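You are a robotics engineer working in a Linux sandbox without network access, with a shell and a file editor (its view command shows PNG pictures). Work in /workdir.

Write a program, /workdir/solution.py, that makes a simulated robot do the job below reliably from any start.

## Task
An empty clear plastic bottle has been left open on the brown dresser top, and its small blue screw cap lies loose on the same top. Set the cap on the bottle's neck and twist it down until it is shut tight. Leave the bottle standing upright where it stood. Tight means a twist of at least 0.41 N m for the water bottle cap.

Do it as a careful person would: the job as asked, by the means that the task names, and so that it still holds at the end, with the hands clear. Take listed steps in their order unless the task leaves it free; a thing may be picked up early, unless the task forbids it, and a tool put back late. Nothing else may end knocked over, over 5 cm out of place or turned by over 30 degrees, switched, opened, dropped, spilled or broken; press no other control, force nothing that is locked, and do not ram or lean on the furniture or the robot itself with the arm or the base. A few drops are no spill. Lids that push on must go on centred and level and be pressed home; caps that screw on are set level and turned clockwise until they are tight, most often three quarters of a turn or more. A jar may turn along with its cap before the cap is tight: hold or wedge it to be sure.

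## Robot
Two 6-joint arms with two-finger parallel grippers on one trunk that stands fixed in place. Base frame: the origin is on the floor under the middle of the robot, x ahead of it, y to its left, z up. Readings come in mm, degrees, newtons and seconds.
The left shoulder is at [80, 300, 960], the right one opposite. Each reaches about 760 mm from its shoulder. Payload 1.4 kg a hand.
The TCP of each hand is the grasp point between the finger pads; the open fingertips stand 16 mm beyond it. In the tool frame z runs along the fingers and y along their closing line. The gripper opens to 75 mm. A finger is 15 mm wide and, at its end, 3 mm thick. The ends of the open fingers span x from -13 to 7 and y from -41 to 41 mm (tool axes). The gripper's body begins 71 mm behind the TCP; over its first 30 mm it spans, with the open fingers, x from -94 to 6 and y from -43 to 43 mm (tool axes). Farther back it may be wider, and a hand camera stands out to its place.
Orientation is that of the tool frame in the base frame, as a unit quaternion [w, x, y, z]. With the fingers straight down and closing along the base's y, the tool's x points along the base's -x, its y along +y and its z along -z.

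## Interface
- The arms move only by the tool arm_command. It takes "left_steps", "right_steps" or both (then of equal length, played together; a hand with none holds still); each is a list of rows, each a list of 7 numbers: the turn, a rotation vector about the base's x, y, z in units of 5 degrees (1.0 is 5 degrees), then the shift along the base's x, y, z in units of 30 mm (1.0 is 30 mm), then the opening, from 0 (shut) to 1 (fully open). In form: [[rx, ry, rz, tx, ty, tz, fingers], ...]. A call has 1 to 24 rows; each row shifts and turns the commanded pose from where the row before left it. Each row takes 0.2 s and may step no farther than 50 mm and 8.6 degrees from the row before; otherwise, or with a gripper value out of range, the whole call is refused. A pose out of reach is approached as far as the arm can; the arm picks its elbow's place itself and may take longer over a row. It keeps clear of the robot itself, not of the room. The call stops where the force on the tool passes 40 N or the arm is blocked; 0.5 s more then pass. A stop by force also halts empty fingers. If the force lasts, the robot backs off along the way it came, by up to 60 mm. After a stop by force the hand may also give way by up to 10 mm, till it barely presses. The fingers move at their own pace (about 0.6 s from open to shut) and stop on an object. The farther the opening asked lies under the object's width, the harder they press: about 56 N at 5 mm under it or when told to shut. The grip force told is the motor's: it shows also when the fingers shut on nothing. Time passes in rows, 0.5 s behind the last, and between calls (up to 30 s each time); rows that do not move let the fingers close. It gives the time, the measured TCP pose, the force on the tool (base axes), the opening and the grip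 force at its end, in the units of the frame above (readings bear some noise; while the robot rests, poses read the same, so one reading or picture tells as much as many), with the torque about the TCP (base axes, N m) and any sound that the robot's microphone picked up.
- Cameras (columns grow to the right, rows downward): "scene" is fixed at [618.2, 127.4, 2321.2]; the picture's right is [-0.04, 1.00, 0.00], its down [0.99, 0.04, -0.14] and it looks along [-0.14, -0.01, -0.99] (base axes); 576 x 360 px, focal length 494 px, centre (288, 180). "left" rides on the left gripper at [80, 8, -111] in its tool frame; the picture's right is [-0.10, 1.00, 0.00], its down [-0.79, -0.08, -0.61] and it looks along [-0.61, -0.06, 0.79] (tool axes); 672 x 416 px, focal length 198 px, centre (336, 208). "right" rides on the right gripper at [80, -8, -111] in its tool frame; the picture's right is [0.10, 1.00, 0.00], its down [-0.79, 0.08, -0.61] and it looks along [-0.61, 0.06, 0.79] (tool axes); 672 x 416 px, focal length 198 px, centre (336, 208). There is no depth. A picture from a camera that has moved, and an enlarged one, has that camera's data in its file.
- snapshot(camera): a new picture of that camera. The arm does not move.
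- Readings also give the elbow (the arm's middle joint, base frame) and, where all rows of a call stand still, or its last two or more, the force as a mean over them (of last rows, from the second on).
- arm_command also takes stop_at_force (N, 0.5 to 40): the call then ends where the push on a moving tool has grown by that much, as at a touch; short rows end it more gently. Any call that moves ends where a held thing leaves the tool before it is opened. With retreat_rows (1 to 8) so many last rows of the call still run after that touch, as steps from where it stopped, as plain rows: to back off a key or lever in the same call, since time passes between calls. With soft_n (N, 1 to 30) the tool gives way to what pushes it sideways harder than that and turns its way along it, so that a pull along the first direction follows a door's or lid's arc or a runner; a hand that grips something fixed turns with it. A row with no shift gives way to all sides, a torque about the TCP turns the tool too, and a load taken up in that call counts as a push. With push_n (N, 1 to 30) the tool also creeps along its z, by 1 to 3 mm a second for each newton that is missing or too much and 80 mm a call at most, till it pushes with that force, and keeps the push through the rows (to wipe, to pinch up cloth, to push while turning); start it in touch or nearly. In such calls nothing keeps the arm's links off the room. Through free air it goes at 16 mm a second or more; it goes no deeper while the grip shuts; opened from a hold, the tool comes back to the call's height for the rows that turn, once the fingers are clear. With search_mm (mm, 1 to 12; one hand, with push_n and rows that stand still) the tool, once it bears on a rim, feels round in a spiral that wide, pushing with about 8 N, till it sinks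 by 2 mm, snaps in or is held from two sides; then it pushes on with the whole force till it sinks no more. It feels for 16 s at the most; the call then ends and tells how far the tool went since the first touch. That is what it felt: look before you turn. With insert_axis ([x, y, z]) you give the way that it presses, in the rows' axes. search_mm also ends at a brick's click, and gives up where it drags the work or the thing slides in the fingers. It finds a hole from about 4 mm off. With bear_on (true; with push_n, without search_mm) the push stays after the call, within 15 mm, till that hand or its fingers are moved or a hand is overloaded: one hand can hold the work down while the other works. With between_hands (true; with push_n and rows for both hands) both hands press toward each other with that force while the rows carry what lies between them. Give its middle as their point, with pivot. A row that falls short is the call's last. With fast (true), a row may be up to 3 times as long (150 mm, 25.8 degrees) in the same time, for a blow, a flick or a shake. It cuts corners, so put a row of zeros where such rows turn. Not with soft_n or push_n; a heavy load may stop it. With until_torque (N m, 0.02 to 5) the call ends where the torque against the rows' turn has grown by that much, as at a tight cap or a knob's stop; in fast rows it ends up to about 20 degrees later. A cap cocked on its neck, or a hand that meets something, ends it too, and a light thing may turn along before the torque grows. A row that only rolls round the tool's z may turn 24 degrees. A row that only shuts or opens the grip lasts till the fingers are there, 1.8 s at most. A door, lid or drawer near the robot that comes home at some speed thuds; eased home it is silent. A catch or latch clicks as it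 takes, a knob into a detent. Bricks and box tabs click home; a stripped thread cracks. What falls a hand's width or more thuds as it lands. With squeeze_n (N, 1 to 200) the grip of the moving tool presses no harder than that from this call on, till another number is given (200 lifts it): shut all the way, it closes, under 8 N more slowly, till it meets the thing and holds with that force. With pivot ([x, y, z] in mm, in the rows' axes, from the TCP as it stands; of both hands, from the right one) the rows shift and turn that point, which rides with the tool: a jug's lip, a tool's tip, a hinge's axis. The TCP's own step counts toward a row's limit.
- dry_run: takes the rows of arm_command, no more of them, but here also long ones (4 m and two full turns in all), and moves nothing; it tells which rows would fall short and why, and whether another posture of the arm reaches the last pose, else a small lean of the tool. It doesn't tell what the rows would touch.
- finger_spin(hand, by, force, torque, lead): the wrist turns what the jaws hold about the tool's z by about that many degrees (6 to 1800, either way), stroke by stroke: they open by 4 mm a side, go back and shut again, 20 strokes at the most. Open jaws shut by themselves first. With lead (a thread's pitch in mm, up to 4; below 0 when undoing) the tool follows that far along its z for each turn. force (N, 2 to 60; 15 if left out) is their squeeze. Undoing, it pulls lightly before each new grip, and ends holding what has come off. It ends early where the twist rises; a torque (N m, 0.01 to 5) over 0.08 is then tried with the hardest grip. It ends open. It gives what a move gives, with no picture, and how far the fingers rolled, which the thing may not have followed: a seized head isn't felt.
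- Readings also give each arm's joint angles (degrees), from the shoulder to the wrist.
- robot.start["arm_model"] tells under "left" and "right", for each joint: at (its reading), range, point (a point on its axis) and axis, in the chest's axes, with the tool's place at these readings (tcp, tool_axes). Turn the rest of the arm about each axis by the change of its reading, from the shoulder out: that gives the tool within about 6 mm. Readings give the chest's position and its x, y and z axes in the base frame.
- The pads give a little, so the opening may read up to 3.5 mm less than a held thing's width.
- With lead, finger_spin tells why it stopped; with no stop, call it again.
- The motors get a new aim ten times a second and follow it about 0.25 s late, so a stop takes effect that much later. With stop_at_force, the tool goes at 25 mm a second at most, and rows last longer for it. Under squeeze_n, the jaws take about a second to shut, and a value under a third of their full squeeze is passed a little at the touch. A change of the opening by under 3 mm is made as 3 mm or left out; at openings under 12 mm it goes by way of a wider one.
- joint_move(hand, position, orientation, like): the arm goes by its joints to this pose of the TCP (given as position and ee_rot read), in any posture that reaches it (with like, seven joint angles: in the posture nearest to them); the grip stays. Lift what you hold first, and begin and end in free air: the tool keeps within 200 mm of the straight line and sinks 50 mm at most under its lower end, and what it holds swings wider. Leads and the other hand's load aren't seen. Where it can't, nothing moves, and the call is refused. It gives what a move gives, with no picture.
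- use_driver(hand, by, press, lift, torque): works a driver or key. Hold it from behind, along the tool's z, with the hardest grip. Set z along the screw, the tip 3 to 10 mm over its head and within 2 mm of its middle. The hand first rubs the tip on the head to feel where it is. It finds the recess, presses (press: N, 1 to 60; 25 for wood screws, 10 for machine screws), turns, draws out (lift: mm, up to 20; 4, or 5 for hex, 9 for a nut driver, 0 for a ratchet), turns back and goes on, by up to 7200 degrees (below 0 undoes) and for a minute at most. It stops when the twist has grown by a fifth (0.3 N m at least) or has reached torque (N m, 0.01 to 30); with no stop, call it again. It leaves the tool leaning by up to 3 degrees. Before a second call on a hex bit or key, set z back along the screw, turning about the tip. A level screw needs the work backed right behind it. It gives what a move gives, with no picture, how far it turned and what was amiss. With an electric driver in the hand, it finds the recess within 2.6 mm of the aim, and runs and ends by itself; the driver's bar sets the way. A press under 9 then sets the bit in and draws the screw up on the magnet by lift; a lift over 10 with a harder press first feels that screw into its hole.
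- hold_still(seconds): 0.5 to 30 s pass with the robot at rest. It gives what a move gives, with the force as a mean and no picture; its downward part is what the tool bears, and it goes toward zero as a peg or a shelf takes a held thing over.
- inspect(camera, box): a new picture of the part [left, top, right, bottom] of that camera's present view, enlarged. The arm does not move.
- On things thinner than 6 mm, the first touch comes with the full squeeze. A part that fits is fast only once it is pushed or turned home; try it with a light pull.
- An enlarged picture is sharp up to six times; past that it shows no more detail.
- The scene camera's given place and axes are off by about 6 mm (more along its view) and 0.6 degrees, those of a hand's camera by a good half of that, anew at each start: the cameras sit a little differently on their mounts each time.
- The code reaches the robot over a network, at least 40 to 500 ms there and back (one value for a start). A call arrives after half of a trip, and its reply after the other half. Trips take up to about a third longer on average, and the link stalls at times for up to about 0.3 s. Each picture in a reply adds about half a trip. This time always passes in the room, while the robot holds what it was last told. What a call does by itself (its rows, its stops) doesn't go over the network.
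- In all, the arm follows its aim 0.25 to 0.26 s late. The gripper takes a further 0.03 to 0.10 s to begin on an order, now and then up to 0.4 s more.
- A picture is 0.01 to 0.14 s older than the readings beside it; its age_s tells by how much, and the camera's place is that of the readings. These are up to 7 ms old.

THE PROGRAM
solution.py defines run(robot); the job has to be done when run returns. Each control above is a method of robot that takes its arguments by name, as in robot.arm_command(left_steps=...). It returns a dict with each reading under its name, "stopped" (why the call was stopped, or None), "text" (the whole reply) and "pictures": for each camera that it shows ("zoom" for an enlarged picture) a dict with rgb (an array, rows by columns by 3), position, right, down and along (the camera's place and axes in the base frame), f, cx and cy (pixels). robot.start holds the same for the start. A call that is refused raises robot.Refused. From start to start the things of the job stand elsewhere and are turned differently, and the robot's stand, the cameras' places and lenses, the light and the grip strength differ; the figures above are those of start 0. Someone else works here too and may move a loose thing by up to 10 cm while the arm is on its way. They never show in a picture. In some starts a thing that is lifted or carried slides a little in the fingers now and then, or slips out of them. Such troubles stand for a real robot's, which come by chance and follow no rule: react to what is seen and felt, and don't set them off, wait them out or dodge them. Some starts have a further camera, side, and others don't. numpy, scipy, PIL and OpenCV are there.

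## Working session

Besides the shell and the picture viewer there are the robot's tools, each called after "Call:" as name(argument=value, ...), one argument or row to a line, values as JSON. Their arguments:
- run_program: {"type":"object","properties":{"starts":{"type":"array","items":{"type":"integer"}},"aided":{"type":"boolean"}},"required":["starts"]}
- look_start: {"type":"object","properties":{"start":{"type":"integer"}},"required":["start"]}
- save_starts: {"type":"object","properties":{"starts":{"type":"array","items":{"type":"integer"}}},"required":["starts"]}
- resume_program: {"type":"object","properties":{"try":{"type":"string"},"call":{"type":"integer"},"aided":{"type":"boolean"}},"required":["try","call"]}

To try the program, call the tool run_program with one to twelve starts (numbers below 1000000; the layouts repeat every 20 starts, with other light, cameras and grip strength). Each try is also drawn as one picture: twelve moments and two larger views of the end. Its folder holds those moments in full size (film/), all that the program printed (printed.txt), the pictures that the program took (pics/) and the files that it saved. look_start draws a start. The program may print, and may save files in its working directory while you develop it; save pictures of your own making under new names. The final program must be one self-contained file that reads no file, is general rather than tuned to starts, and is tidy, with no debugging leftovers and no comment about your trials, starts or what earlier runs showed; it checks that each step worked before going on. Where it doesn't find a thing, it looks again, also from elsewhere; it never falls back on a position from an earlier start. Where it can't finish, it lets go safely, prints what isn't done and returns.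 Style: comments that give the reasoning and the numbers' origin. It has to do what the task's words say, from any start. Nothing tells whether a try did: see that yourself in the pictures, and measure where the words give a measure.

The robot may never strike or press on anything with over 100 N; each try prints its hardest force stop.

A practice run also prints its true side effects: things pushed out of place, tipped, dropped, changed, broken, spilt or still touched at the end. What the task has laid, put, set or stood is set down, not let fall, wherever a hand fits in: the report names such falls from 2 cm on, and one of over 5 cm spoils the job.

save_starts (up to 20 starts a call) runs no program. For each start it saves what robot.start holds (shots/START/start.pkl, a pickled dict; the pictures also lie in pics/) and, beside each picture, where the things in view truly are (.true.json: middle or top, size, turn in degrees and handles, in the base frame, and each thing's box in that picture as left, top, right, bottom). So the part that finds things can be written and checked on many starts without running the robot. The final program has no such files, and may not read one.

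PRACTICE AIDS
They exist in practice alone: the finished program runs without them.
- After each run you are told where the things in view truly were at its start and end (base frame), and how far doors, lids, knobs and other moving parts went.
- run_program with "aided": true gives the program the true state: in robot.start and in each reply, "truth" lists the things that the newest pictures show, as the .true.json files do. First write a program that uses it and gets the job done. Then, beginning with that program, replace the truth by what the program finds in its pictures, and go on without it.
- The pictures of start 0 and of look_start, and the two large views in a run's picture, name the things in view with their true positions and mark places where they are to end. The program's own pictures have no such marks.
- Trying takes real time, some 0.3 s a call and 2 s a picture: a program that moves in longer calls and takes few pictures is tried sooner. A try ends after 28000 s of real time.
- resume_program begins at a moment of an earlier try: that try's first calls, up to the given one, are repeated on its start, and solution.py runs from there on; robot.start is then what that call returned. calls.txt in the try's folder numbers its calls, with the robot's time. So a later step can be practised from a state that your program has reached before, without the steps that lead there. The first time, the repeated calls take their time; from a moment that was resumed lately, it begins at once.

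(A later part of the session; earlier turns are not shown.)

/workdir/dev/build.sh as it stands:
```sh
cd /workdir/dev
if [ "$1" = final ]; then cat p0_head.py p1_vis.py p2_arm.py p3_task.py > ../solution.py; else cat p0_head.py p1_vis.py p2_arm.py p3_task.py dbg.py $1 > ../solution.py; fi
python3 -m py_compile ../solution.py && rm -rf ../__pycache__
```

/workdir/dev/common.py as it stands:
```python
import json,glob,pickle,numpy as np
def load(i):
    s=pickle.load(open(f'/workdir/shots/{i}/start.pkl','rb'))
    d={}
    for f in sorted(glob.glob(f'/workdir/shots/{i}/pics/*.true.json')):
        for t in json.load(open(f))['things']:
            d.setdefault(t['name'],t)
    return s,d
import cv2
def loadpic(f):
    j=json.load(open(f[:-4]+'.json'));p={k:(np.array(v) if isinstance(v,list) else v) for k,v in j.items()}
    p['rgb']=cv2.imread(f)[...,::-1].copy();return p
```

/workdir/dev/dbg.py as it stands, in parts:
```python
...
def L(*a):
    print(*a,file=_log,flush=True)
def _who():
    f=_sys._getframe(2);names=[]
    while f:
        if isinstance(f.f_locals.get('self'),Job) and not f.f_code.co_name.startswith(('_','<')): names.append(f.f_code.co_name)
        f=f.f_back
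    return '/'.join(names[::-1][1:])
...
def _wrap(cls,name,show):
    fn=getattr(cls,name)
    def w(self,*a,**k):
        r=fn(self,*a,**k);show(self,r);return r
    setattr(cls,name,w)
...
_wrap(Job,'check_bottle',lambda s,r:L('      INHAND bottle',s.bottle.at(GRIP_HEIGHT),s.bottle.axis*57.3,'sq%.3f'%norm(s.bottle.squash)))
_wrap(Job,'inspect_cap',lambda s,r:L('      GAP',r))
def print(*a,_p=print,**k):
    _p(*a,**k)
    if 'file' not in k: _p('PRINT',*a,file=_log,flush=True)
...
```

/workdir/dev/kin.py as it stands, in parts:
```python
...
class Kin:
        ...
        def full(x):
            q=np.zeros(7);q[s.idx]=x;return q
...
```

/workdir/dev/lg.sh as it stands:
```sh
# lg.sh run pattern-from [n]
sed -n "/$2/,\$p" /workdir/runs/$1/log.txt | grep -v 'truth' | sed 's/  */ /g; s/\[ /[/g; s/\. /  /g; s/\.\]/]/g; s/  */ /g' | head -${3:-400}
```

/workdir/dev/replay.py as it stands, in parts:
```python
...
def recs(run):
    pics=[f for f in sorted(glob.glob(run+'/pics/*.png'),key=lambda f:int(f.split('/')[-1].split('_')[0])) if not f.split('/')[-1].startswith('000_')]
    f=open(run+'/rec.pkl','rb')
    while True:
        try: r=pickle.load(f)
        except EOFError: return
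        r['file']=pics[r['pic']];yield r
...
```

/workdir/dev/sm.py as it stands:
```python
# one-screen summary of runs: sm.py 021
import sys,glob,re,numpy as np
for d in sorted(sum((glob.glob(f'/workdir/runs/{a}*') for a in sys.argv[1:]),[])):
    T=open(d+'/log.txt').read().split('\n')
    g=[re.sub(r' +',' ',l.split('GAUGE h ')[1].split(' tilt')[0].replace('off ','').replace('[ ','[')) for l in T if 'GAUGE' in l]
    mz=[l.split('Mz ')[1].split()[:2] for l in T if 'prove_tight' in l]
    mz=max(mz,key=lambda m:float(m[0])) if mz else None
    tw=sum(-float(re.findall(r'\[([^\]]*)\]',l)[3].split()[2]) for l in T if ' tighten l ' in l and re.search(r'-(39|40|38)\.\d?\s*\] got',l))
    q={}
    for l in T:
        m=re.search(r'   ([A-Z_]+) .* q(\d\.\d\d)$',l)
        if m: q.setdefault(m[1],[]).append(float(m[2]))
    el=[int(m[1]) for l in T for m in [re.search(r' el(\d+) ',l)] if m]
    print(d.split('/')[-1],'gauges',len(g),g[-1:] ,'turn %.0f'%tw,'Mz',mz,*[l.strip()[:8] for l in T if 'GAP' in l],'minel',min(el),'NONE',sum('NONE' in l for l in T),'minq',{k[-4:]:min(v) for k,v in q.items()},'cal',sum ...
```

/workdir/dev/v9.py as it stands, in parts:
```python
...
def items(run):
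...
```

```bash
cd /workdir/dev && python3 - <<'E'
from replay import *
for run in sorted(glob.glob('/workdir/runs/02[0-3]*')):
    R=list(recs(run))
    c=[x['got'][0].round() for x in R if x['shape']=='CAP_FREE' and x['got'] and 'take_cap' in x['who']]
    b=[x['got'][0].round() for x in R if x['shape']=='BOTTLE' and x['got'] and 'reach_bottle' in x['who']]
    print(run[14:],'cap',c[0] if c else None,c[-1] if c else None,'bottle',b[0],b[-1])
E
python3 replay.py 023_start35:101 023_start35:103 023_start35:104 2>&1 | tail -4; grep -E '^#(9[89]|10[0-8]) ' ../runs/023_start35/log.txt | sed 's/  */ /g' | cut -c1-200
```

```text
023_start35:101 BOTTLE direct q0.77 [10.71 16.71  2.02] True rec (array([10.72, 16.73,  2.03]), np.float64(0.7672413793103449))
023_start35:103 BOTTLE direct q0.16 [ 3.25 -2.07  1.83] False rec None
023_start35:104 BOTTLE direct q0.23 [ -3.51 -10.97  -6.72] False rec None
#98 t112 tighten/prove_tight l cmd [0. 0. 0.] [ 0.5 0.6 -2.9] got [ 1.1 -0.7 0. ] [-0.1 0.2 -1.3] p [360. 180. 938.] w32.6 F [ 1. -0. 1.] el96 Mz 0.56 -0.45 
#99 t114 tighten/prove_tight l cmd [0. 0. 0.] [ 0.5 0.5 -2.9] got [ 1.5 -1. -0.1] [-0.1 -0.2 -2. ] p [361. 179. 938.] w32.6 F [ 5. -3. 3.] el96 Mz 0.81 -0.71 
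#100 t115 tighten/prove_tight l cmd [0. 0. 0.] [-1.1 -1.3 6.8] got [-2.3 2. -0.2] [0. 0.2 2.1] p [359. 181. 937.] w32.6 F [-3. 2. -2.] el96 Mz 0.03 -0.16 
#101 BOTTLE [401.6 223. 709.3] d [10.7 16.7 2. ] ax [ -6.8 -11.2] q0.77
#102 t117 tighten/straighten_bottle r cmd [0. 0. 0.] [10.6 -7.5 -0.2] got [ 3.6 -2.1 -2.8] [ 9.9 -6.2 -1.7] p [387. 201. 832.] w52.2 F [-2. -0. 4.] el108 Mz -0.1 0.07 
#103 BOTTLE NONE guess [414.1 245. 716.2]
#104 BOTTLE NONE guess [414.1 245. 716.2]
#105 t120 tighten/straighten_bottle r cmd [0. 0. 0.] [10.7 -7.4 -0.2] got [3.1 5.1 1.9] [ 0.7 -0.3 0. ] p [390. 206. 834.] w52.2 F [-1. -4. 3.] el106 Mz -0.07 0.03 
#106 BOTTLE [403.7 229.6 710.9] d [-14.3 -21.9 -8. ] ax [ -7.3 -11.7] q0.76
#107 t122 tighten l cmd [0. 0. 0.] [0. 0. 0.] got [-1.5 1.7 1.1] [ 1. -0. 0.] p [357. 182. 938.] w59.6 F [-3. 2. -1.] el96 Mz -0.02 -0.04 
#108 CAP_ABOVE [360.5 182.3 930.8] d [0.7 0.3 1.8] ax [ -8.2 -11.1] q0.90Traceback (most recent call last):
  File "<stdin>", line 6, in <module>
IndexError: list index out of range
```

View /workdir/dev/m.png

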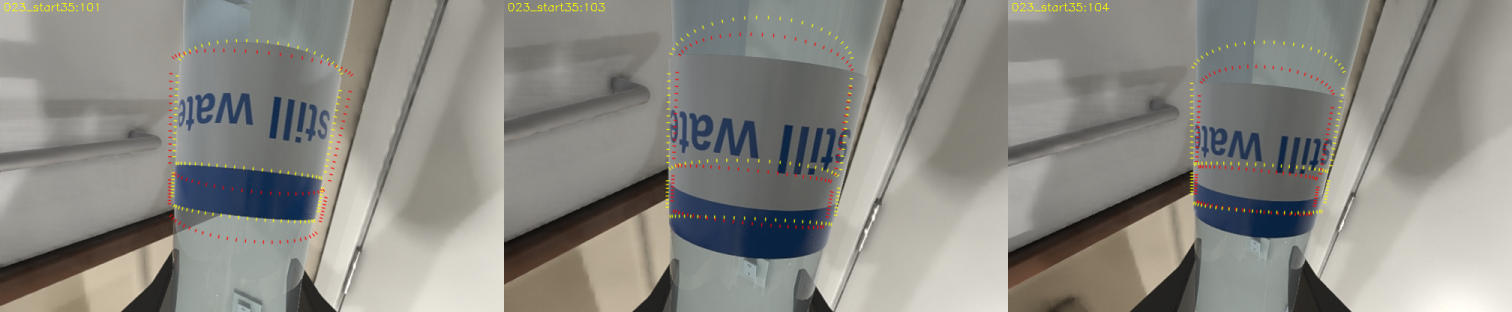

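```bash
cd /workdir/dev && python3 - <<'E'
from replay import *
for run in sorted(glob.glob('/workdir/runs/02[0-3]*')):
    R=list(recs(run))
    c=[x['got'][0].round() for x in R if x['shape']=='CAP_FREE' and x['got'] and 'take_cap' in x['who']]
    b=[x['got'][0].round() for x in R if x['shape']=='BOTTLE' and x['got'] and 'reach_bottle' in x['who']]
    if b: print(run[14:],'cap',c[0] if c else None,c[-1] if c else None,'bottle',b[0],b[-1])
E
sh lg.sh 023_start35 '#70 ' 42 | cut -c1-175
```

```text
021_start10 cap [687. 157. 987.] [673. 168. 959.] bottle [623. -97. 921.] [ 630. -103.  922.]
021_start11 cap [613. 231. 910.] [621. 221. 923.] bottle [753.  -4. 959.] [731.  26. 944.]
021_start13 cap [677. 172. 945.] [670. 166. 939.] bottle [641.  53. 950.] [638.  47. 934.]
021_start14 cap [671. 211. 926.] [671. 222. 931.] bottle [733.  15. 938.] [734.   8. 930.]
021_start19 cap [622. 170. 932.] [621. 169. 930.] bottle [708.   5. 916.] [714.   8. 921.]
022_start14 cap [671. 212. 926.] [672. 223. 930.] bottle [732.  14. 938.] [734.   7. 930.]
022_start2 cap [627. 216. 942.] [621. 218. 935.] bottle [627. -55. 946.] [622. -53. 936.]
022_start3 cap [622. 273. 925.] [620. 266. 927.] bottle [569.  55. 917.] [591.  43. 917.]
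022_start4 cap [622. 216. 929.] [622. 222. 929.] bottle [536. -15. 907.] [550. -14. 914.]
022_start5 cap [670. 269. 921.] [672. 271. 926.] bottle [596.  81. 899.] [603.  93. 911.]
022_start7 cap [615. 273. 915.] [622. 271. 924.] bottle [671.  66. 957.] [652.  80. 940.]
023_start28 cap [662. 222. 901.] [676. 221. 919.] bottle [620. -64. 924.] [627. -72. 923.]
023_start29 cap [613. 267. 915.] [620. 272. 925.] bottle [571.  23. 927.] [572.  26. 929.]
023_start32 cap [623. 221. 930.] [621. 221. 930.] bottle [609. -70. 945.] [598. -62. 936.]
023_start35 cap [668. 268. 925.] [671. 271. 928.] bottle [609.  84. 897.] [641.  75. 911.]
023_start36 cap [675. 209. 950.] [670. 220. 939.] bottle [582. -40. 921.] [584. -34. 921.]
023_start38 cap [672. 221. 934.] [671. 220. 932.] bottle [613.  70. 935.] [601.  81. 931.]
#70 CAP_ABOVE [363.4 192.1 936.2] d [-2.1 0.8 -1.9] ax [-3.3 -7.7] q0.96
#71 t79 tighten/centre_on_cap l cmd [-4 3.2 -29 ] [-0.9 -4.8 -0.2] got [-2.4 0.6 -30.9] [-1.1 -4 0 ] p [364 186 956] w59.6 F [8 -2 2] el94 Mz -0.01 -0.06 
#72 CAP_ABOVE [364.4 191.1 937 ] d [1 -1 0.9] ax [-4.6 -9.5] q0.89
#73 t80 tighten/centre_on_cap l cmd [-0.1 2.9 -9.1] [2.1 -2 -0.3] got [-0.2 4.2 -9.1] [2 -1.8 -0.1] p [364 191 947] w59.6 F [4 -0 2] el98 Mz -0.02 -0.05 
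#74 CAP_ABOVE [364.3 190.1 936.5] d [-0.1 -1 -0.5] ax [-4.6 -8.9] q0.89
#75 t81 tighten/centre_on_cap l cmd [-0 -2.1 -0.6] [-0.4 -0.2 -0.4] got [-0.9 -2 -1 ] [-0.2 -0.5 -0.3] p [363 189 946] w59.6 F [4 -2 1] el98 Mz -0.01 -0.02 
#76 CAP_ABOVE [364.3 190.1 936.3] d [-0 0 -0.2] ax [-4.6 -9 ] q0.94
#77 t84 tighten l cmd [0 0 0] [0 0 0] got [0.4 0.4 -0.1] [0 -0.3 -0 ] p [363 189 946] w32.4 F [-0 0 -0] el99 Mz 0.01 -0.05 
#78 t85 tighten l cmd [0.1 0.1 -0.8] [3.4 6.3 -39.4] got [-1.1 -0.2 1.8] [2.7 5.5 -38.8] p [362 189 948] w32.4 F [-2 2 0] el93 Mz 0.06 -0.01 
#79 t87 tighten l cmd [0.1 0.1 -0.8] [3.7 5.8 -39.4] got [-0.2 -0.7 -0.3] [3.1 5.5 -39.3] p [362 188 947] w32.4 F [-4 3 -0] el90 Mz 0.06 0.01 
#80 t88 tighten l cmd [0.1 0.1 -0.8] [3.7 5.3 -39.5] got [-0.9 -0.4 -3.3] [3.7 5.7 -39.9] p [361 188 944] w32.4 F [5 -3 2] el93 Mz 0.08 0.01 
#81 t90 tighten l cmd [0.1 0.1 -0.8] [3.5 5.4 -39.5] got [-1.1 -0.3 -1 ] [1.5 2.4 -20.1] p [360 188 943] w32.4 F [6 -4 2] el97 Mz 0.12 -0.06 
#82 t92 tighten l cmd [0 0 0] [0 0 0] got [4.1 2.5 0.3] [0.6 -0.9 0.1] p [364 190 943] w60.4 F [1 1 0] el97 Mz 0.04 -0.03 
#83 CAP_ABOVE [356.2 189.9 932 ] d [-3.7 1.6 -1.2] ax [-4.7 -5.7] q0.93
#84 t93 tighten l cmd [-1.1 -1.4 13.9] [0 0 0] got [-2.6 -0.2 9.5] [0.6 0.6 -0.7] p [361 190 953] w60.4 F [-2 2 -3] el95 Mz -0.03 -0.01 
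#85 t97 tighten l cmd [0 0 0] [-11.5 -14 138.9] got [1.3 -0.9 3.2] [-10.2 -15.2 138.4] p [362 189 956] w60.4 F [3 -1 2] el95 Mz -0.04 -0.04 
#86 CAP_ABOVE [358.5 187.2 931.1] d [2.4 -2.7 -0.9] ax [-5.7 -11 ] q0.86
#87 t98 tighten/centre_on_cap l cmd [-6.2 -5.9 -3.4] [5.5 -3.9 -0.1] got [-6.2 -7.2 -2.9] [4.7 -3.9 0.2] p [356 182 953] w60.4 F [5 -1 2] el98 Mz -0.02 0.01 
#88 CAP_ABOVE [358 186.4 931 ] d [-0.5 -0.8 -0.1] ax [-6.9 -13.2] q0.86
#89 t100 tighten/centre_on_cap l cmd [0.5 2.4 -12.5] [3 -1.2 -0.4] got [0.7 1.8 -11.2] [3 -1.4 -0.7] p [357 184 942] w60.4 F [3 -1 2] el100 Mz -0.01 0.01 
#90 CAP_ABOVE [357.7 186.7 930.5] d [-0.3 0.3 -0.5] ax [-7.1 -12.9] q0.92
#91 t100 tighten/centre_on_cap l cmd [-0.6 1 -1.7] [-0.4 -0 0.3] got [-1.6 0.5 -2.7] [0.1 0.3 0.4] p [355 184 939] w60.4 F [7 -4 2] el101 Mz 0.0 -0.04 
#92 CAP_ABOVE [358.1 186.8 930.6] d [0.5 0.1 0.1] ax [-6.9 -12.8] q0.83
#93 t104 tighten l cmd [0 0 0] [0 0 0] got [0.6 1 -1.1] [-0.1 -0.3 0.1] p [356 185 938] w32.6 F [-0 -0 1] el102 Mz 0.02 -0.01 
#94 t105 tighten l cmd [0.1 0.2 -0.8] [5 8.9 -38.7] got [-1.2 -0.4 1.6] [4.4 8.3 -37.9] p [355 185 940] w32.6 F [-7 3 -0] el96 Mz 0.02 0.05 
#95 t107 tighten l cmd [0.1 0.2 -0.8] [5.2 8.5 -38.7] got [-0.3 -0.5 0.4] [4.8 7.9 -39 ] p [354 184 940] w32.6 F [-6 3 -0] el94 Mz 0.01 0.05 
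#96 t109 tighten l cmd [0.1 0.2 -0.8] [5.5 8.1 -38.8] got [3.2 -3 -2.4] [4.2 6.2 -34.1] p [358 181 938] w32.6 F [-2 2 -1] el96 Mz -0.05 0.02 stopped in row 6 (left hand): the 
 TEXT t: 109.0 | left_position: [357.7, 181.1, 937.7] | left_ee_rot: [0.027, 0.458, 0.88, 0.119] | left_contact_force: [-2.1, 2.4, -1.2] | left_moment: [-0.13, -0.05, -0.05] |
#97 t111 tighten/prove_tight l cmd [0 0 0] [0.4 0.6 -2.9] got [0.9 -0.6 0 ] [0 -0 -0.9] p [359 180 938] w32.6 F [3 -2 1] el96 Mz 0.36 -0.21 
#98 t112 tighten/prove_tight l cmd [0 0 0] [0.5 0.6 -2.9] got [1.1 -0.7 0 ] [-0.1 0.2 -1.3] p [360 180 938] w32.6 F [1 -0 1] el96 Mz 0.56 -0.45 
#99 t114 tighten/prove_tight l cmd [0 0 0] [0.5 0.5 -2.9] got [1.5 -1 -0.1] [-0.1 -0.2 -2 ] p [361 179 938] w32.6 F [5 -3 3] el96 Mz 0.81 -0.71 
#100 t115 tighten/prove_tight l cmd [0 0 0] [-1.1 -1.3 6.8] got [-2.3 2 -0.2] [0 0.2 2.1] p [359 181 937] w32.6 F [-3 2 -2] el96 Mz 0.03 -0.16 
#101 BOTTLE [401.6 223 709.3] d [10.7 16.7 2 ] ax [-6.8 -11.2] q0.77
 INHAND bottle [2.9 0.2 -2.1] [-54.1 -0.2 -18.9] sq0.084
#102 t117 tighten/straighten_bottle r cmd [0 0 0] [10.6 -7.5 -0.2] got [3.6 -2.1 -2.8] [9.9 -6.2 -1.7] p [387 201 832] w52.2 F [-2 -0 4] el108 Mz -0.1 0.07 
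#103 BOTTLE NONE guess [414.1 245 716.2]
#104 BOTTLE NONE guess [414.1 245 716.2]
 INHAND bottle [2.9 0.2 -2.1] [-54.1 -0.2 -18.9] sq0.084
#105 t120 tighten/straighten_bottle r cmd [0 0 0] [10.7 -7.4 -0.2] got [3.1 5.1 1.9] [0.7 -0.3 0 ] p [390 206 834] w52.2 F [-1 -4 3] el106 Mz -0.07 0.03 
#106 BOTTLE [403.7 229.6 710.9] d [-14.3 -21.9 -8 ] ax [-7.3 -11.7] q0.76
 INHAND bottle [1.7 0.5 -3.3] [-56.9 0.3 -7.1] sq0.081
#107 t122 tighten l cmd [0 0 0] [0 0 0] got [-1.5 1.7 1.1] [1 -0 0] p [357 182 938] w59.6 F [-3 2 -1] el96 Mz -0.02 -0.04 
```

```bash
cd /workdir/dev && mkdir -p old && cp p0_head.py p1_vis.py p2_arm.py p3_task.py dbg.py old/ && cat > p0_head.py <<'E'
"""Screw the blue cap onto the open bottle on the dresser and leave the bottle where it stood.

A cap is turned by a hand that points straight down at it. Over the dresser the arms cannot do
that: the mouth stands 185 mm above the shoulders, and the wrist would be 240 mm higher still. So:

1. The right hand takes the bottle round its body and holds it low, in front of the dresser.
2. The left hand fetches the cap, hooks it over the neck and lets it sink.
3. It takes the cap anew from above and twists it till both wrists feel that it is tight.
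4. The right hand stands the bottle back on its spot.

The hands lie millimetres and degrees off their readings, and the cap has under a millimetre of
play. So each approach is steered by the camera of the hand that makes it, which shares that
hand's error. Both things are round and of known size, so one picture gives place and axis.

Lengths are in mm, angles in degrees, forces in N and torques in N m.
"""

import cv2
import numpy as np
from scipy.ndimage import gaussian_filter1d, map_coordinates
from scipy.spatial.transform import Rotation

UP = np.array([0.0, 0.0, 1.0])

# Measures of the dresser, the bottle and its cap. Heights on the bottle count from its foot.
TOP_Z = 922.0
BOTTLE_RADIUS = 30.0
LABEL_LOW, BAND_LOW, BAND_HIGH = 49.0, 80.2, 93.6
RING_HEIGHT, MOUTH_HEIGHT = 205.0, 223.0
RING_RADIUS = 16.9
CAP_RADIUS, CAP_HEIGHT = 17.0, 16.0


class Failure(Exception):
    """A step has failed for good."""


class Trouble(Failure):
    """A step has failed, but may be tried again."""


# ---------------------------------------------------------------- geometry

def norm(v):
    return float(np.linalg.norm(v))


def unit(v):
    v = np.asarray(v, float)
    return v / np.maximum(np.linalg.norm(v, axis=-1, keepdims=True), 1e-9)


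def across(v, axis):
    """The part of v that is square to a unit axis."""
    return v - axis * (v @ axis)


def turn(vector):
    """The rotation matrix of a rotation vector."""
    return Rotation.from_rotvec(np.radians(vector)).as_matrix()


def turn_of(matrix):
    """The rotation vector of a rotation matrix."""
    return np.degrees(Rotation.from_matrix(matrix).as_rotvec())


def swing(a, b):
    """The rotation vector that takes unit vector a to b by the shortest way."""
    normal = np.cross(a, b)
    return unit(normal) * np.degrees(np.arctan2(norm(normal), a @ b))


E
cat > p1_vis.py <<'E'
# ------------------------------------------------------------------ vision

class View:
    """A picture with its pinhole camera, in the base frame."""

    def __init__(self, picture, shift=0.0):
        self.origin = np.array(picture["position"], float) + shift
        self.axes = np.array([picture["right"], picture["down"], picture["along"]], float)
        self.f = float(picture["f"])
        self.centre = np.array([picture["cx"], picture["cy"]], float)
        self.rgb = np.asarray(picture["rgb"], np.float32)
        self.size = np.array(self.rgb.shape[1::-1], float)

    def scale(self, points):
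        """Pixels per mm at these points."""
        return self.f / np.maximum((points - self.origin) @ self.axes[2], 30.0)

    def project(self, points):
        local = (points - self.origin) @ self.axes.T
        return self.centre + self.f * local[..., :2] / np.maximum(local[..., 2:], 1.0)

    def rays(self, pixels):
        flat = (pixels - self.centre) / self.f
        return unit(flat @ self.axes[:2] + self.axes[2])

    def shows(self, pixels):
        return ((pixels > 3) & (pixels < self.size - 3)).all(-1)

    def colours(self, pixels):
        where = [pixels[..., 1] - 0.5, pixels[..., 0] - 0.5]
        return np.stack([map_coordinates(self.rgb[..., k], where, order=1, mode="nearest")
                         for k in range(3)], -1)


class Sighting:
    """A thing's centre (the bottle's foot) and axis. squash is the direction in which a grip
    flattens it, times the share of its width that is lost. quality is the share of its edges
    that the picture bore out."""

    def __init__(self, centre, axis, squash=(0, 0, 0)):
        self.centre, self.axis = np.array(centre, float), unit(axis)
        self.squash = np.array(squash, float)
        self.quality = 1.0

    def at(self, height):
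        return self.centre + height * self.axis


# Mixes of red, green and blue that fall from the inside of an edge to its outside: for the cap's
# light blue, the band's dark blue and the white label. ANY takes every change of colour.
SKY, ROYAL, WHITE, ANY = (-1, 0, 1), (0, -1, 1), (0.4, 0.4, 0.2), (0, 0, 0)
RED, GREEN = 0, 1


def log_ratio(rgb, channel):
    """Blue over red or green, which is nearly the same in sun and shade. The 8 tames the grain."""
    return np.log((rgb[..., 2] + 8) / (rgb[..., channel] + 8))


class Shape:
    """The visible edges of a round thing.

    The thing is first noticed by a blue patch at some height on its axis, which one of the levels
    of log_ratio(channel) cuts out. An edge is (mix, rounding, start, end, number of points). It
    runs anticlockwise round what it bounds, from (u, h) to (u, h): h is the height on the axis,
    and u goes round it, with 0 facing the camera, +1 and -1 on the outlines and 2 at the back.
    finer is a fuller shape for the last pass of a fit.
    """

    def __init__(self, name, radius, height, channel, levels, edges, finer=None):
        self.name, self.radius, self.height = name, radius, height
        self.channel, self.levels, self.finer = channel, levels, finer or self
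        rows = []
        for mix, rounding, start, end, count in edges:
            step = (np.array(end, float) - start) / count
            rows += [[*(start + (k + 0.5) * step), *step, rounding, *mix] for k in range(count)]
        rows = np.array(rows)
        self.place, self.step = rows[:, :2], rows[:, 2:4]
        self.rounding, self.mix = rows[:, 4:5], rows[:, 5:]

    def outline(self, view, thing):
        """The pixels of the edge points, and their outward normals."""
        centre, axis = thing.centre, thing.axis
        flatten = np.eye(3) - np.outer(thing.squash, unit(thing.squash))
        radial = np.linalg.solve(flatten, across(view.origin - centre, axis))
        front, side = unit(radial), unit(np.cross(axis, radial))
        limb = np.arccos(min(self.radius / max(norm(radial), 1.0), 0.95))

        def points(place):
            angle = np.interp(place[:, 0], [-2, -1, 1, 2, 3],
                              [-np.pi, -limb, limb, np.pi, 2 * np.pi - limb])
            out = (np.outer(np.cos(angle), front) + np.outer(np.sin(angle), side)) @ flatten
            return centre + (self.radius - self.rounding) * out + np.outer(place[:, 1], axis)

        here = points(self.place)
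        pixels = view.project(here)
        tangents = unit(view.project(points(self.place + 0.05 * self.step)) - pixels)
        normals = tangents[:, ::-1] * [-1, 1]
        return pixels + normals * self.rounding * view.scale(here)[:, None], normals


def cap_shape(parts, finer=None):
    """The cap by some of its edges. Its log ratio to red is about 1.4, and less in a glare."""
    h = CAP_HEIGHT / 2
    edges = {
        "sides": [(SKY, 0, (1, 1 - h), (1, h - 2), 12), (SKY, 0, (-1, h - 2), (-1, 1 - h), 12)],
        "low sides": [(SKY, 0, (1, 0.7 - h), (1, 3 - h), 10),
                      (SKY, 0, (-1, 3 - h), (-1, 0.7 - h), 10)],
        "rim": [(SKY, 0.4, (-0.9, 0.4 - h), (0.9, 0.4 - h), 52)],
        # The top looks grey at a grazing view, and blue from above.
        "grey top": [(ANY, 1.0, (1.35, h - 1), (2.65, h - 1), 24)],
        "blue top": [(SKY, 1.0, (1.03, h - 1), (2.97, h - 1), 48)]}
    return Shape("cap", CAP_RADIUS, 0.0, RED, (0.6, 0.8, 1.0, 1.2, 1.4),
                 [edge for part in parts for edge in edges[part]], finer)


CAP_FREE = cap_shape(["sides", "rim", "grey top"])
# The fingers hide all but the lowest 3 mm of a held cap's sides. Its top is seen nearly edge on,
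# where the near edge may pass for the far one, so the top only refines the fit.
CAP_HELD = cap_shape(["low sides", "rim"], cap_shape(["low sides", "rim", "grey top"]))
# From above, the rim merges with the neck's ring.
CAP_ABOVE = cap_shape(["sides", "blue top"])

# The clear wall hardly shows, so the bottle is known by its label and blue band. The band's log
# ratio to green is about 0.5, that of the navy tins behind it 0.3.
BOTTLE = Shape("bottle", BOTTLE_RADIUS, (BAND_LOW + BAND_HIGH) / 2, GREEN,
               (0.28, 0.35, 0.42, 0.49, 0.56),
               [(ROYAL, 0, (-0.9, BAND_LOW), (0.9, BAND_LOW), 24),
                (ROYAL, 0, (0.9, BAND_HIGH), (-0.9, BAND_HIGH), 24),
                (ROYAL, 0, (1, BAND_LOW + 2), (1, BAND_HIGH - 2), 8),
                (ROYAL, 0, (-1, BAND_HIGH - 2), (-1, BAND_LOW + 2), 8),
                (WHITE, 0, (-0.9, LABEL_LOW), (0.9, LABEL_LOW), 24),
                (ANY, 0, (1, LABEL_LOW + 2), (1, BAND_LOW - 2), 14),
                (ANY, 0, (-1, BAND_LOW - 2), (-1, LABEL_LOW + 2), 14)])

# The blue ring under the thread stands for the clear neck. Its back is seen through the neck.
RING = Shape("neck", RING_RADIUS, 0.0, RED, (0.25, 0.4, 0.6, 0.8),
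             [(SKY, 0.9, (-1.3, 0), (1.3, 0), 72)])


def nearest_edges(view, shape, pixels, normals, reach):
    """For each edge point, how far along its normal the picture's edge lies, and how strong it
    is, in grey levels per pixel. Of two like edges the nearer one wins."""
    offsets = np.arange(-reach - 3, reach + 3.01, 0.5)
    line = pixels[:, None] + normals[:, None] * offsets[:, None]
    aside = (normals[:, ::-1] * [-1, 1])[:, None]
    colours = sum(view.colours(line + k * aside) for k in (-1, 0, 1)) / 3
    fall = -2 * gaussian_filter1d(colours, 2, axis=1, order=1)
    strength = np.where(shape.mix.any(1)[:, None], (fall * shape.mix[:, None]).sum(-1),
                        0.6 * np.linalg.norm(fall, axis=-1))
    favour = np.exp(-0.5 * (offsets / (1.2 * reach)) ** 2)
    best = np.argmax((strength * favour)[:, 6:-6], 1) + 6
    # A parabola through the peak places it between the samples.
    before, peak, after = (strength[np.arange(len(best)), best + k] for k in (-1, 0, 1))
    fraction = 0.5 * (before - after) / np.minimum(before - 2 * peak + after, -1e-6)
    return offsets[best] + 0.5 * np.clip(fraction, -1, 1), peak


def fit(view, shape, guess, slack=3.0):
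    """Draw a shape onto the picture's edges, from a guess that is some slack mm off.
    The unknowns are a shift, two leans and the squash in percent."""
    sideways = unit(np.cross(guess.axis, view.origin - guess.centre))
    leans = np.array([sideways, np.cross(guess.axis, sideways)])
    pivot = guess.at(shape.height)
    # The guess is trusted to 6 degrees, to 2 % of squash, and less along the view than across
    # it, since depth shows only as size.
    prior = np.diag([0, 0, 0, 1 / 6, 1 / 6, 1 / 2])
    prior[:3, :3] = view.axes / (slack * np.array([[2], [2], [6]]))
    prior = prior.T @ prior

    def pose(x):
        axis = unit(guess.axis + np.radians(x[3:5]) @ leans)
        squash = unit(guess.squash) * np.clip(norm(guess.squash) + x[5] / 100, 0.001, 0.25)
        return Sighting(pivot + x[:3] - shape.height * axis, axis, squash)

    x = np.zeros(6)
    reach = max(slack * view.scale(pivot), 2.5)
    for _ in range(8):
        pixels, normals = shape.outline(view, pose(x))
        inside = view.shows(pixels)
        offset, strength = nearest_edges(view, shape, pixels, normals, reach)
        # Grain alone makes edges of up to 1.5 levels per pixel; four times that counts in full.
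        seen = inside & (strength > 1.5)
        trust = seen * np.clip(strength / 6, 0, 1)
        nudged = [shape.outline(view, pose(x + 0.05 * e))[0] for e in np.eye(6)]
        slopes = ((np.array(nudged) - pixels) * normals).sum(-1).T / 0.05
        # Ever narrower weights shed the points that have found some other thing's edge.
        miss = offset
        for width in (reach, reach / 2, reach / 5, reach / 5):
            weighted = slopes.T * trust / (1 + (miss / width) ** 2)
            step = np.linalg.solve(weighted @ slopes + prior, weighted @ offset - prior @ x)
            miss = offset - slopes @ step
        x = x + step
        reach = max(0.6 * reach, 2.5)
    thing = pose(x)
    # Edges outside the picture count half against the fit.
    thing.quality = (seen & (np.abs(miss) < 1.0)).sum() / (0.5 * inside.sum() + 0.5 * len(inside))
    return thing


def blue_patches(view, shape, axis, squash=(0, 0, 0)):
    """Where the shape would be for each blue patch, going by the patch's width."""
    ratio = log_ratio(cv2.GaussianBlur(view.rgb, (0, 0), 0.7), shape.channel)
    guesses = []
    for level in shape.levels:
        _, labels, stats, _ = cv2.connectedComponentsWithStats((ratio > level).astype(np.uint8))
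        for k in np.nonzero(stats[1:, cv2.CC_STAT_AREA] >= 20)[0] + 1:
            rays = view.rays(np.argwhere(labels == k)[:, ::-1] + 0.5)
            middle = unit(rays.mean(0))
            sideways = unit(np.cross(axis, middle))
            left, right = np.percentile(rays @ sideways, [0.5, 99.5])
            distance = 2 * shape.radius * (1 - norm(squash)) / (right - left + 1 / view.f)
            sight = unit(middle + sideways * (left + right) / 2)
            level_sight = across(sight, axis)
            # The patch is the whole thing, or just its near wall, 3/4 of a radius before the axis.
            for bulge in (0.0, 0.75 * shape.radius):
                near = view.origin + sight * (distance - bulge / max(norm(level_sight), 0.3))
                centre = near + bulge * unit(level_sight) - shape.height * axis
                if all(norm(centre - other.centre) > 0.015 * distance for other in guesses):
                    guesses.append(Sighting(centre, axis, squash))
    return guesses


def stands_out(view, shape, thing):
    """Whether a thing has the shape's own blue 4 mm within its edges, and less of it without."""
    pixels, normals = shape.outline(view, thing)
    blue = (shape.mix.min(1) < 0) & view.shows(pixels)
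    if not blue.any():
        return False
    inset = 4.0 * view.scale(thing.at(shape.height))
    inside, outside = (log_ratio(view.colours(pixels[blue] + k * normals[blue]), shape.channel)
                       for k in (-inset, inset + 2))
    return min(np.percentile(inside, 75), 2 * np.median(inside - outside)) > shape.levels[0]


def sightings(view, shape, guesses, plausible):
    """The guesses that grow into a plausible fit with most of its edges borne out, best first."""
    found = [fit(view, shape, guess) for guess in guesses]
    found = [thing for thing in found if thing.quality >= 0.6 and plausible(thing)]
    return sorted(found, key=lambda thing: -thing.quality)


def recognise(view, shape, guess, within, allowed=lambda thing: True):
    """The thing that lies within so many mm and some 30 degrees of the guess, or None."""
    def near(thing, margin=0.0):
        return (norm(thing.at(shape.height) - guess.at(shape.height)) < within + margin
                and thing.axis @ guess.axis > 0.85 and allowed(thing))

    found = sightings(view, shape, [guess], near)
    # Unless that fit is clearly right, start afresh from the blue patches; at last also leaning,
    # since a pinched thing may have pivoted by more than the 8 degrees or so that a fit makes up.
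    sideways = unit(np.cross(guess.axis, view.origin - guess.centre))
    for lean, enough in ((0, 0.85), (12, 0.7), (-12, 0.7), (24, 0.6), (-24, 0.6)):
        if any(thing.quality >= enough for thing in found):
            break
        patches = blue_patches(view, shape, turn(lean * sideways) @ guess.axis, guess.squash)
        found += sightings(view, shape, [patch for patch in patches if near(patch, 25.0)], near)
    if not found:
        return None
    # A second pass from the best fit frees it from the pull of its guess.
    return fit(view, shape.finer, max(found, key=lambda thing: thing.quality), slack=1.5)


def ring_gap(view, cap):
    """How far the ring's middle lies under the rim of a cap on the neck, or None."""
    gaps = np.arange(3.0, 14.0, 0.1)
    strengths = []
    for gap in gaps:
        pixels, normals = RING.outline(view, Sighting(cap.at(-CAP_HEIGHT / 2 - gap), cap.axis))
        fall = (view.colours(pixels - 2 * normals) - view.colours(pixels + 2 * normals)) @ SKY
        # Only the front counts: the ring's ends run along the cap's sides at any gap.
        strengths.append(np.median(fall[16:-16]))
    return gaps[np.argmax(strengths)] if max(strengths) > 4 else None


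def fingertip(view, root, expected):
    """The pixel at the end of the finger that points from the root pixel to the expected one, or
    None. It is where a dark wedge has a brighter background before it and on both sides."""
    along = unit(root - expected)
    aside = along[::-1] * [-1, 1]
    # In the enlargement a mm is about 6 pixels, so this searches 9 mm each way.
    grid = expected + np.mgrid[-55:56, -55:56].reshape(2, -1).T

    def brightness(*places):
        return 1 + np.mean([view.colours(grid + a * along + s * aside) for a, s in places], (0, 2))

    wedge = np.maximum(brightness((0, 0), (2, 0), (4, 0), (8, 0)), brightness((14, 0), (26, 0)))
    background = np.min([brightness((-6, 0), (-8, 0), (-10, 0)),
                         brightness((4, 13), (4, 15), (4, 17)),
                         brightness((4, -13), (4, -15), (4, -17))], 0)
    contrast = np.log(background / wedge)
    if contrast.max() < 0.3:
        return None
    near_best = np.linalg.norm(grid - grid[np.argmax(contrast)], axis=1) < 10
    return grid[near_best & (contrast > 0.7 * contrast.max())].mean(0)


E
cat > p2_arm.py <<'E'
# -------------------------------------------------------------------- arms

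# An open finger's end in the tool frame: the corner that faces the camera, half the 75 mm opening
# plus half the 3 mm tip to the side, and 16 mm beyond the TCP.
TIP = np.array([6.5, 39.0, 16.0])

# From the arm model: the wrist's place in the tool frame, and the longest distance asked from
# shoulder to wrist. The straight arm is 516 mm. Near that the elbow swings fast for a small step,
# and the force that is reckoned from the motors means little.
WRIST = np.array([-44.0, 0.0, -240.0])
STRETCH = 497.0


class Arm:
    """One arm and its hand camera. Moves are steps from the measured pose, so whatever lead the
    command needs against sag and friction is carried along from move to move."""

    def __init__(self, robot, name, readings):
        self.robot, self.name, self.readings = robot, name, readings
        # The first joint's upright axis lies 20 mm behind the shoulder.
        self.root = np.array([60.0, 300.0 if name == "left" else -300.0, 960.0])
        self.opening = 1.0
        self.camera_error = np.zeros(3)
        self.lens = View(robot.start["pictures"][name])
        self.lens_origin = (self.lens.origin - self.position) @ self.frame
        self.lens_axes = self.lens.axes @ self.frame

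    def reading(self, what):
        return np.array(self.readings[f"{self.name}_{what}"], float)

    @property
    def position(self):
        return self.reading("position")

    @property
    def frame(self):
        return Rotation.from_quat(np.roll(self.reading("ee_rot"), -1)).as_matrix()

    @property
    def width(self):
        return float(self.reading("gripper_width"))

    def in_hand(self, thing):
        return Sighting((thing.centre - self.position) @ self.frame, thing.axis @ self.frame,
                        thing.squash @ self.frame)

    def in_base(self, thing):
        return Sighting(self.position + self.frame @ thing.centre, self.frame @ thing.axis,
                        self.frame @ thing.squash)

    # ---- reach

    def outward(self, spot):
        """The level direction from the arm's first axis to a spot."""
        return unit(across(spot - self.root, UP))

    def aim(self, spot, tilt, roll=0.0, up=UP):
        """The tool frame in the arm's own plane through a spot: tilt 0 is down, 90 is level.
        The hand is some degrees off its readings, so up may be given as its camera sees it."""
        x, y, _ = self.outward(spot)
        heading = turn(swing(UP, up)) @ turn([0, 0, np.degrees(np.arctan2(y, x))])
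        return heading @ turn([0, -tilt, 0]) @ np.diag([-1.0, 1, -1]) @ turn([0, 0, roll])

    def overreach(self, position, frame):
        """By how many mm a pose stretches the arm more than is good for it."""
        wrist = position + frame @ WRIST
        return norm(wrist - self.root - 20.0 * self.outward(wrist)) - STRETCH

    def drawn_in(self, position, frame, spare):
        """The position, drawn toward the arm till that much stretch is to spare."""
        return position - max(self.overreach(position, frame) + spare, 0) * self.outward(position)

    # ---- moving

    def step(self, by=(0, 0, 0), spin=(0, 0, 0), pace=25.0, rate=6.0, rest=0, **options):
        """Shift and turn, by at most pace and rate a row, then rest for some rows.
        Returns why the arm stopped short, or None."""
        count = int(max(1, np.ceil(norm(by) / pace), np.ceil(norm(spin) / rate)))
        # A row's units are 5 degrees and 30 mm, and a call takes 24 rows.
        row = np.concatenate([np.divide(spin, 5 * count), np.divide(by, 30 * count)]).tolist()
        rows = [[*row, self.opening]] * count + [[0, 0, 0, 0, 0, 0, self.opening]] * rest
        for first in range(0, len(rows), 24):
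            steps = {f"{self.name}_steps": rows[first:first + 24]}
            self.readings.update(self.robot.arm_command(**steps, **options))
            if self.readings["stopped"]:
                return self.readings["stopped"]
        return None

    def move(self, by, spin=(0, 0, 0), pace=25.0, rate=6.0):
        """A step that nothing should stop."""
        stopped = self.step(by, spin, pace, rate)
        if stopped:
            raise Trouble(f"the {self.name} arm {stopped}")

    def go(self, position, frame=None, within=15.0, pace=25.0):
        """Move in a straight line, then close what gap the soft joints leave."""
        frame = self.frame if frame is None else frame
        for _ in range(5):
            self.move(position - self.position, turn_of(frame @ self.frame.T), pace)
            if (norm(position - self.position) < within
                    and norm(turn_of(frame @ self.frame.T)) < 2 + within / 3):
                break

    def open(self, opening=1.0):
        if opening != self.opening:
            self.opening = opening
            self.step(rest=2)

    def close(self, squeeze):
        """Shut the jaws; under a limit on their squeeze that takes a second."""
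        self.opening = 0.0
        self.step(rest=4, squeeze_n=squeeze)

    # ---- looking

    def look(self, spot=None, radius=0.0):
        """The whole view, or an enlargement (four times at most) of a ball round a spot."""
        shift = self.frame @ self.camera_error
        if spot is None:
            return View(self.robot.snapshot(camera=self.name)["pictures"][self.name], shift)
        lens = self.lens
        lens.origin = self.position + self.frame @ self.lens_origin + shift
        lens.axes = self.lens_axes @ self.frame.T
        pixels = lens.project(spot + radius * np.vstack([lens.axes, -lens.axes]))
        low, high = pixels.min(0), pixels.max(0)
        size = lens.size * np.clip(((high - low) / lens.size).max(), 0.25, 1.0)
        corner = np.clip((low + high - size) / 2, 0, lens.size - size)
        box = np.concatenate([corner, corner + size]).tolist()
        return View(self.robot.inspect(camera=self.name, box=box)["pictures"]["zoom"], shift)

    def calibrate(self):
        """Find how the camera sits on its mount, from the open fingertips. Returns success."""
        def base(point):
            return self.position + self.frame @ point

        view = self.look(base(TIP * [1, 0, 1] - [0, 0, 6]), 10.0)
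        tips = [fingertip(view, view.project(base([0, 41 * side, -6])),
                          view.project(base(TIP * [1, side, 1]))) for side in (-1, 1)]
        if tips[0] is None or tips[1] is None:
            return False
        # The known span between the tips fixes how far they are along their rays.
        first, second = view.rays(np.array(tips)) @ self.frame
        span = TIP * [0, 2, 0]
        far, near = np.linalg.lstsq(np.stack([second, -first], 1), span, rcond=None)[0]
        middle = (view.origin - self.position) @ self.frame + (far * second + near * first) / 2
        error = TIP * [1, 0, 1] - middle
        # The mount is off by some 4 mm each way; far more, or a skew pair, is a false find.
        if norm(error) > 14 or norm(far * second - near * first - span) > 1.5:
            return False
        self.camera_error = self.camera_error + error
        return True

    def sight(self, shape, guess, within):
        """Look for a thing near where it should be, then twice as widely. None if it is not."""
        for radius in (within, 2 * within):
            view = self.look(guess.at(shape.place[:, 1].mean()), 1.3 * shape.radius + 0.6 * radius)
            thing = recognise(view, shape, guess, radius)
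            if thing is not None:
                return thing
        return None

    def follow(self, shape, guess, within):
        """Sight a thing that has to be there."""
        thing = self.sight(shape, guess, within)
        if thing is None:
            raise Trouble(f"the {shape.name} was lost from view")
        return thing

    def scan(self, shape, height):
        """Search the whole view for a thing that stands on the top, and confirm it enlarged."""
        view = self.look()

        def on_top(thing):
            # The hand may point some 10 degrees off its readings: a fifth of the distance.
            leeway = 15 + 0.2 * norm(thing.centre - view.origin)
            return thing.centre[0] > 400 and abs(thing.centre[2] - height) < leeway

        def likely(thing):
            return on_top(thing) and stands_out(view, shape, thing)

        tried = []
        for rough in sightings(view, shape, filter(on_top, blue_patches(view, shape, UP)), likely):
            if len(tried) < 6 and all(norm(rough.centre - other) > 20 for other in tried):
                tried.append(rough.centre)
                thing = self.sight(shape, rough, 40)
                if thing is not None and thing.quality > 0.75 and on_top(thing):
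                    return thing
        return None

    def search(self, shape, height, outlooks):
        """Scan from one outlook after another, each a place, a spot to face and a tilt."""
        for place, faced, tilt in outlooks:
            self.go(np.array(place, float), self.aim(np.array([*faced, 0.0]), tilt), within=40)
            thing = self.scan(shape, height)
            if thing is not None:
                return thing
        raise Trouble(f"the {shape.name} was not found")

    def close_in(self, shape, thing, grip, stages):
        """Bring the open hand round a thing, looking again after every move, since somebody may
        shift it meanwhile. grip gives the TCP's place, its frame and the way in. A stage is a
        distance back along that way, a lift and a tolerance."""
        for back, lift, within in stages:
            far = within > 10
            for _ in range(4):
                spot, frame, way = grip(thing)
                if not far and self.overreach(spot, frame) > 8:
                    raise Trouble(f"the {shape.name} is out of reach")
                self.go(spot - back * way + lift * thing.axis, frame, within, 25 if far else 9)
                before, thing = thing, self.follow(shape, thing, 50 if far else 20)
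                moved = norm(thing.at(shape.height) - before.at(shape.height))
                # From close by, a side step this large could knock the thing: start over.
                if not far and moved > 20:
                    raise Trouble(f"the {shape.name} has moved")
                if moved < within:
                    break
        if norm(grip(thing)[0] - self.position) > 10:
            raise Trouble(f"the hand did not get round the {shape.name}")
        return thing


E
cat > p3_task.py <<'E'
# --------------------------------------------------------------------- job

# The bottle is held high on its straight wall, which ends at 138 mm. That keeps the camera, 80 mm
# under the hand, off the top and the label in its view. The axis lies just behind the TCP.
GRIP_HEIGHT, GRIP_DEPTH = 125.0, 5.0

# A newton of squeeze passes about 0.03 N m to the bottle and 0.025 to the cap, so these hold
# twice the 0.41 N m asked. The bottle's wall gives by 8 % under its squeeze and springs back.
BOTTLE_SQUEEZE, CAP_SQUEEZE = 30, 40
# 60 mm between the jaws leaves 13 mm on each side of the cap.
CAP_OPENING = 0.8

# The dresser's handles and edge begin 470 mm or more ahead; whatever is short of FRONT is clear.
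FRONT = 450.0
# The way of the bottle's mouth: off the top with its foot 65 mm high, down in front of the
# dresser, and over to where the left hand can point straight down with its elbow well bent.
HIGH_GATE = np.array([390.0, 40.0, TOP_Z + MOUTH_HEIGHT + 65])
LOW_GATE = np.array([385.0, 80.0, 930.0])
WORK_SPOT = np.array([380.0, 200.0, 930.0])
# The left hand waits 290 mm beside that way.
LEFT_PARK = np.array([330.0, 330.0, 1150.0])

# Outlooks before the dresser, some 250 mm over its top. The cameras see 119 degrees wide, so the
# first covers what the arm can reach; the others look from aside, past glare or a like colour.
BOTTLE_OUTLOOKS = [((390, -170, 1170), (620, -20), 55), ((380, -60, 1190), (620, 80), 52),
                   ((380, -280, 1200), (620, -200), 50)]
CAP_OUTLOOKS = [((420, 240, 1120), (620, 200), 42), ((420, 120, 1150), (620, 20), 45),
                ((400, 330, 1180), (620, 330), 45)]

# A stroke rolls the wrist from 80 degrees on one side to 80 on the other, well within its range.
HALF_STROKE = 80.0
# A loose cap sinks 9.5 mm over the mouth, and the thread draws it 3 mm lower in 260 degrees. That
# closes the gap between rim and ring from 7 mm to 4. The bounds lie two thirds of the way there.
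LEAST_TURN, WIDEST_GAP = 175.0, 5.0


def attempt(times, action, recover=lambda: None):
    """Run an action till it succeeds, so many times at most."""
    for _ in range(times - 1):
        try:
            return action()
        except Trouble as trouble:
            print(f"Trying again: {trouble}.")
        recover()
    return action()


class Job:
    """The steps of the job. Each one starts from what is held and seen, so it can be repeated."""

    def __init__(self, robot):
        readings = dict(robot.start)
        self.left, self.right = Arm(robot, "left", readings), Arm(robot, "right", readings)
        # In the tool frames, while held; first_hold is the bottle as the jaws shut on it.
        self.bottle = self.first_hold = self.cap = None
        # Where each thing was taken, and the hand's frame there.
        self.bottle_home = self.bottle_frame = self.cap_home = self.cap_frame = None
        # As the left camera last saw them: the neck's ring, and the cap once it is on the neck.
        self.ring = self.seated = None
        self.turned, self.jammed = 0.0, False

    def prepare(self):
        """Raise the hands above the top and calibrate their cameras against the light wall.
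        If that fails, a camera's given place still serves, with less to spare in each grip."""
        for arm in (self.left, self.right):
            side = arm.root[1]
            spot = np.array([370.0, side, 1030.0])
            arm.go(spot, arm.aim(spot, 5), within=40)
            for height, tilt in ((1180.0, 66), (1160.0, 58), (1220.0, 74)):
                frame = arm.aim(np.array([600, 0.4 * side, 0]), tilt)
                arm.go(np.array([370.0, 0.85 * side, height]), frame, within=40)
                if arm.calibrate():
                    break
        self.park_left()

    def park_left(self):
        self.left.go(LEFT_PARK, self.left.aim(LEFT_PARK, 50), within=40)

    # ---- taking the bottle

    def holds_bottle(self):
        """The squeezed wall reads 50 to 55 mm; the shoulder and neck are thinner."""
        if not 40 < self.right.width < 64:
            self.bottle = None
        return self.bottle is not None

    def check_bottle(self):
        """See how the bottle lies in the hand now, since it may slide. Returns it in the room."""
        arm = self.right
        if not self.holds_bottle():
            over_top = arm.position[0] > FRONT
            raise (Trouble if over_top else Failure)("the bottle is not in the hand")
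        bottle = arm.sight(BOTTLE, arm.in_base(self.bottle), 25)
        if bottle is not None:
            self.bottle = arm.in_hand(bottle)
        return arm.in_base(self.bottle)

    def bottle_grip(self, bottle):
        """A nearly level grip. Raising the fingers gains reach, but past 97 degrees of tilt the
        camera would touch the top; the last resort is to grip nearer the fingers' ends."""
        arm = self.right
        for tilt, depth in [(tilt, GRIP_DEPTH) for tilt in (84, 88, 92, 96)] + [(97, -3.0)]:
            frame = arm.aim(bottle.centre, tilt, up=bottle.axis)
            way = unit(across(frame[:, 2], bottle.axis))
            spot = bottle.at(GRIP_HEIGHT) + depth * way
            if arm.overreach(spot, frame) < 0:
                break
        return spot, frame, way

    def take_bottle(self):
        arm = self.right
        self.leave_bottle()
        bottle = arm.search(BOTTLE, TOP_Z, BOTTLE_OUTLOOKS)
        # The first stop is clear even of a bottle that has been shifted 100 mm toward the hand.
        # The jaws then have 7 mm to spare on each side, hence 3.5 mm of tolerance.
        stages = [(160, 45, 20), (115, 30, 15), (75, 10, 5), (35, 3, 3.5), (0, 0, 3.5)]
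        bottle = arm.close_in(BOTTLE, bottle, self.bottle_grip, stages)
        frame, self.bottle = arm.frame, arm.in_hand(bottle)
        self.first_hold = self.bottle
        arm.close(BOTTLE_SQUEEZE)
        # The pads' give makes the opening read 3 mm less than the bottle's width.
        self.bottle.squash = np.array([0, max(1 - (arm.width + 3) / (2 * BOTTLE_RADIUS), 0.01), 0])
        self.check_bottle()
        if self.bottle_home is None:
            self.bottle_home, self.bottle_frame = bottle, frame

    def carry_bottle(self, mouth, within):
        """Bring the mouth to a spot, with the bottle upright however it lies in the hand."""
        arm = self.right
        frame = arm.aim(mouth, 88)
        frame = turn(swing(frame @ self.bottle.axis, UP)) @ frame
        arm.go(mouth - frame @ self.bottle.at(MOUTH_HEIGHT), frame, within)
        self.check_bottle()

    def present_bottle(self):
        arm = self.right
        if not self.holds_bottle():
            self.take_bottle()
        if arm.position[0] > FRONT:
            # Lift it before carrying it, and a little inward, since a lift stretches the arm.
            foot = arm.in_base(self.bottle).centre
            rise = self.bottle_home.centre[2] + 55 - foot[2]
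            arm.go(arm.position + rise * UP - 15 * arm.outward(foot), within=14, pace=10)
            self.check_bottle()
            # The pads reach 16 mm beyond the TCP; a slide of that size may end the hold.
            if norm(self.bottle.at(GRIP_HEIGHT) - self.first_hold.at(GRIP_HEIGHT)) > 15:
                self.stand_bottle()
                self.leave_bottle()
                raise Trouble("the bottle slid in the hand")
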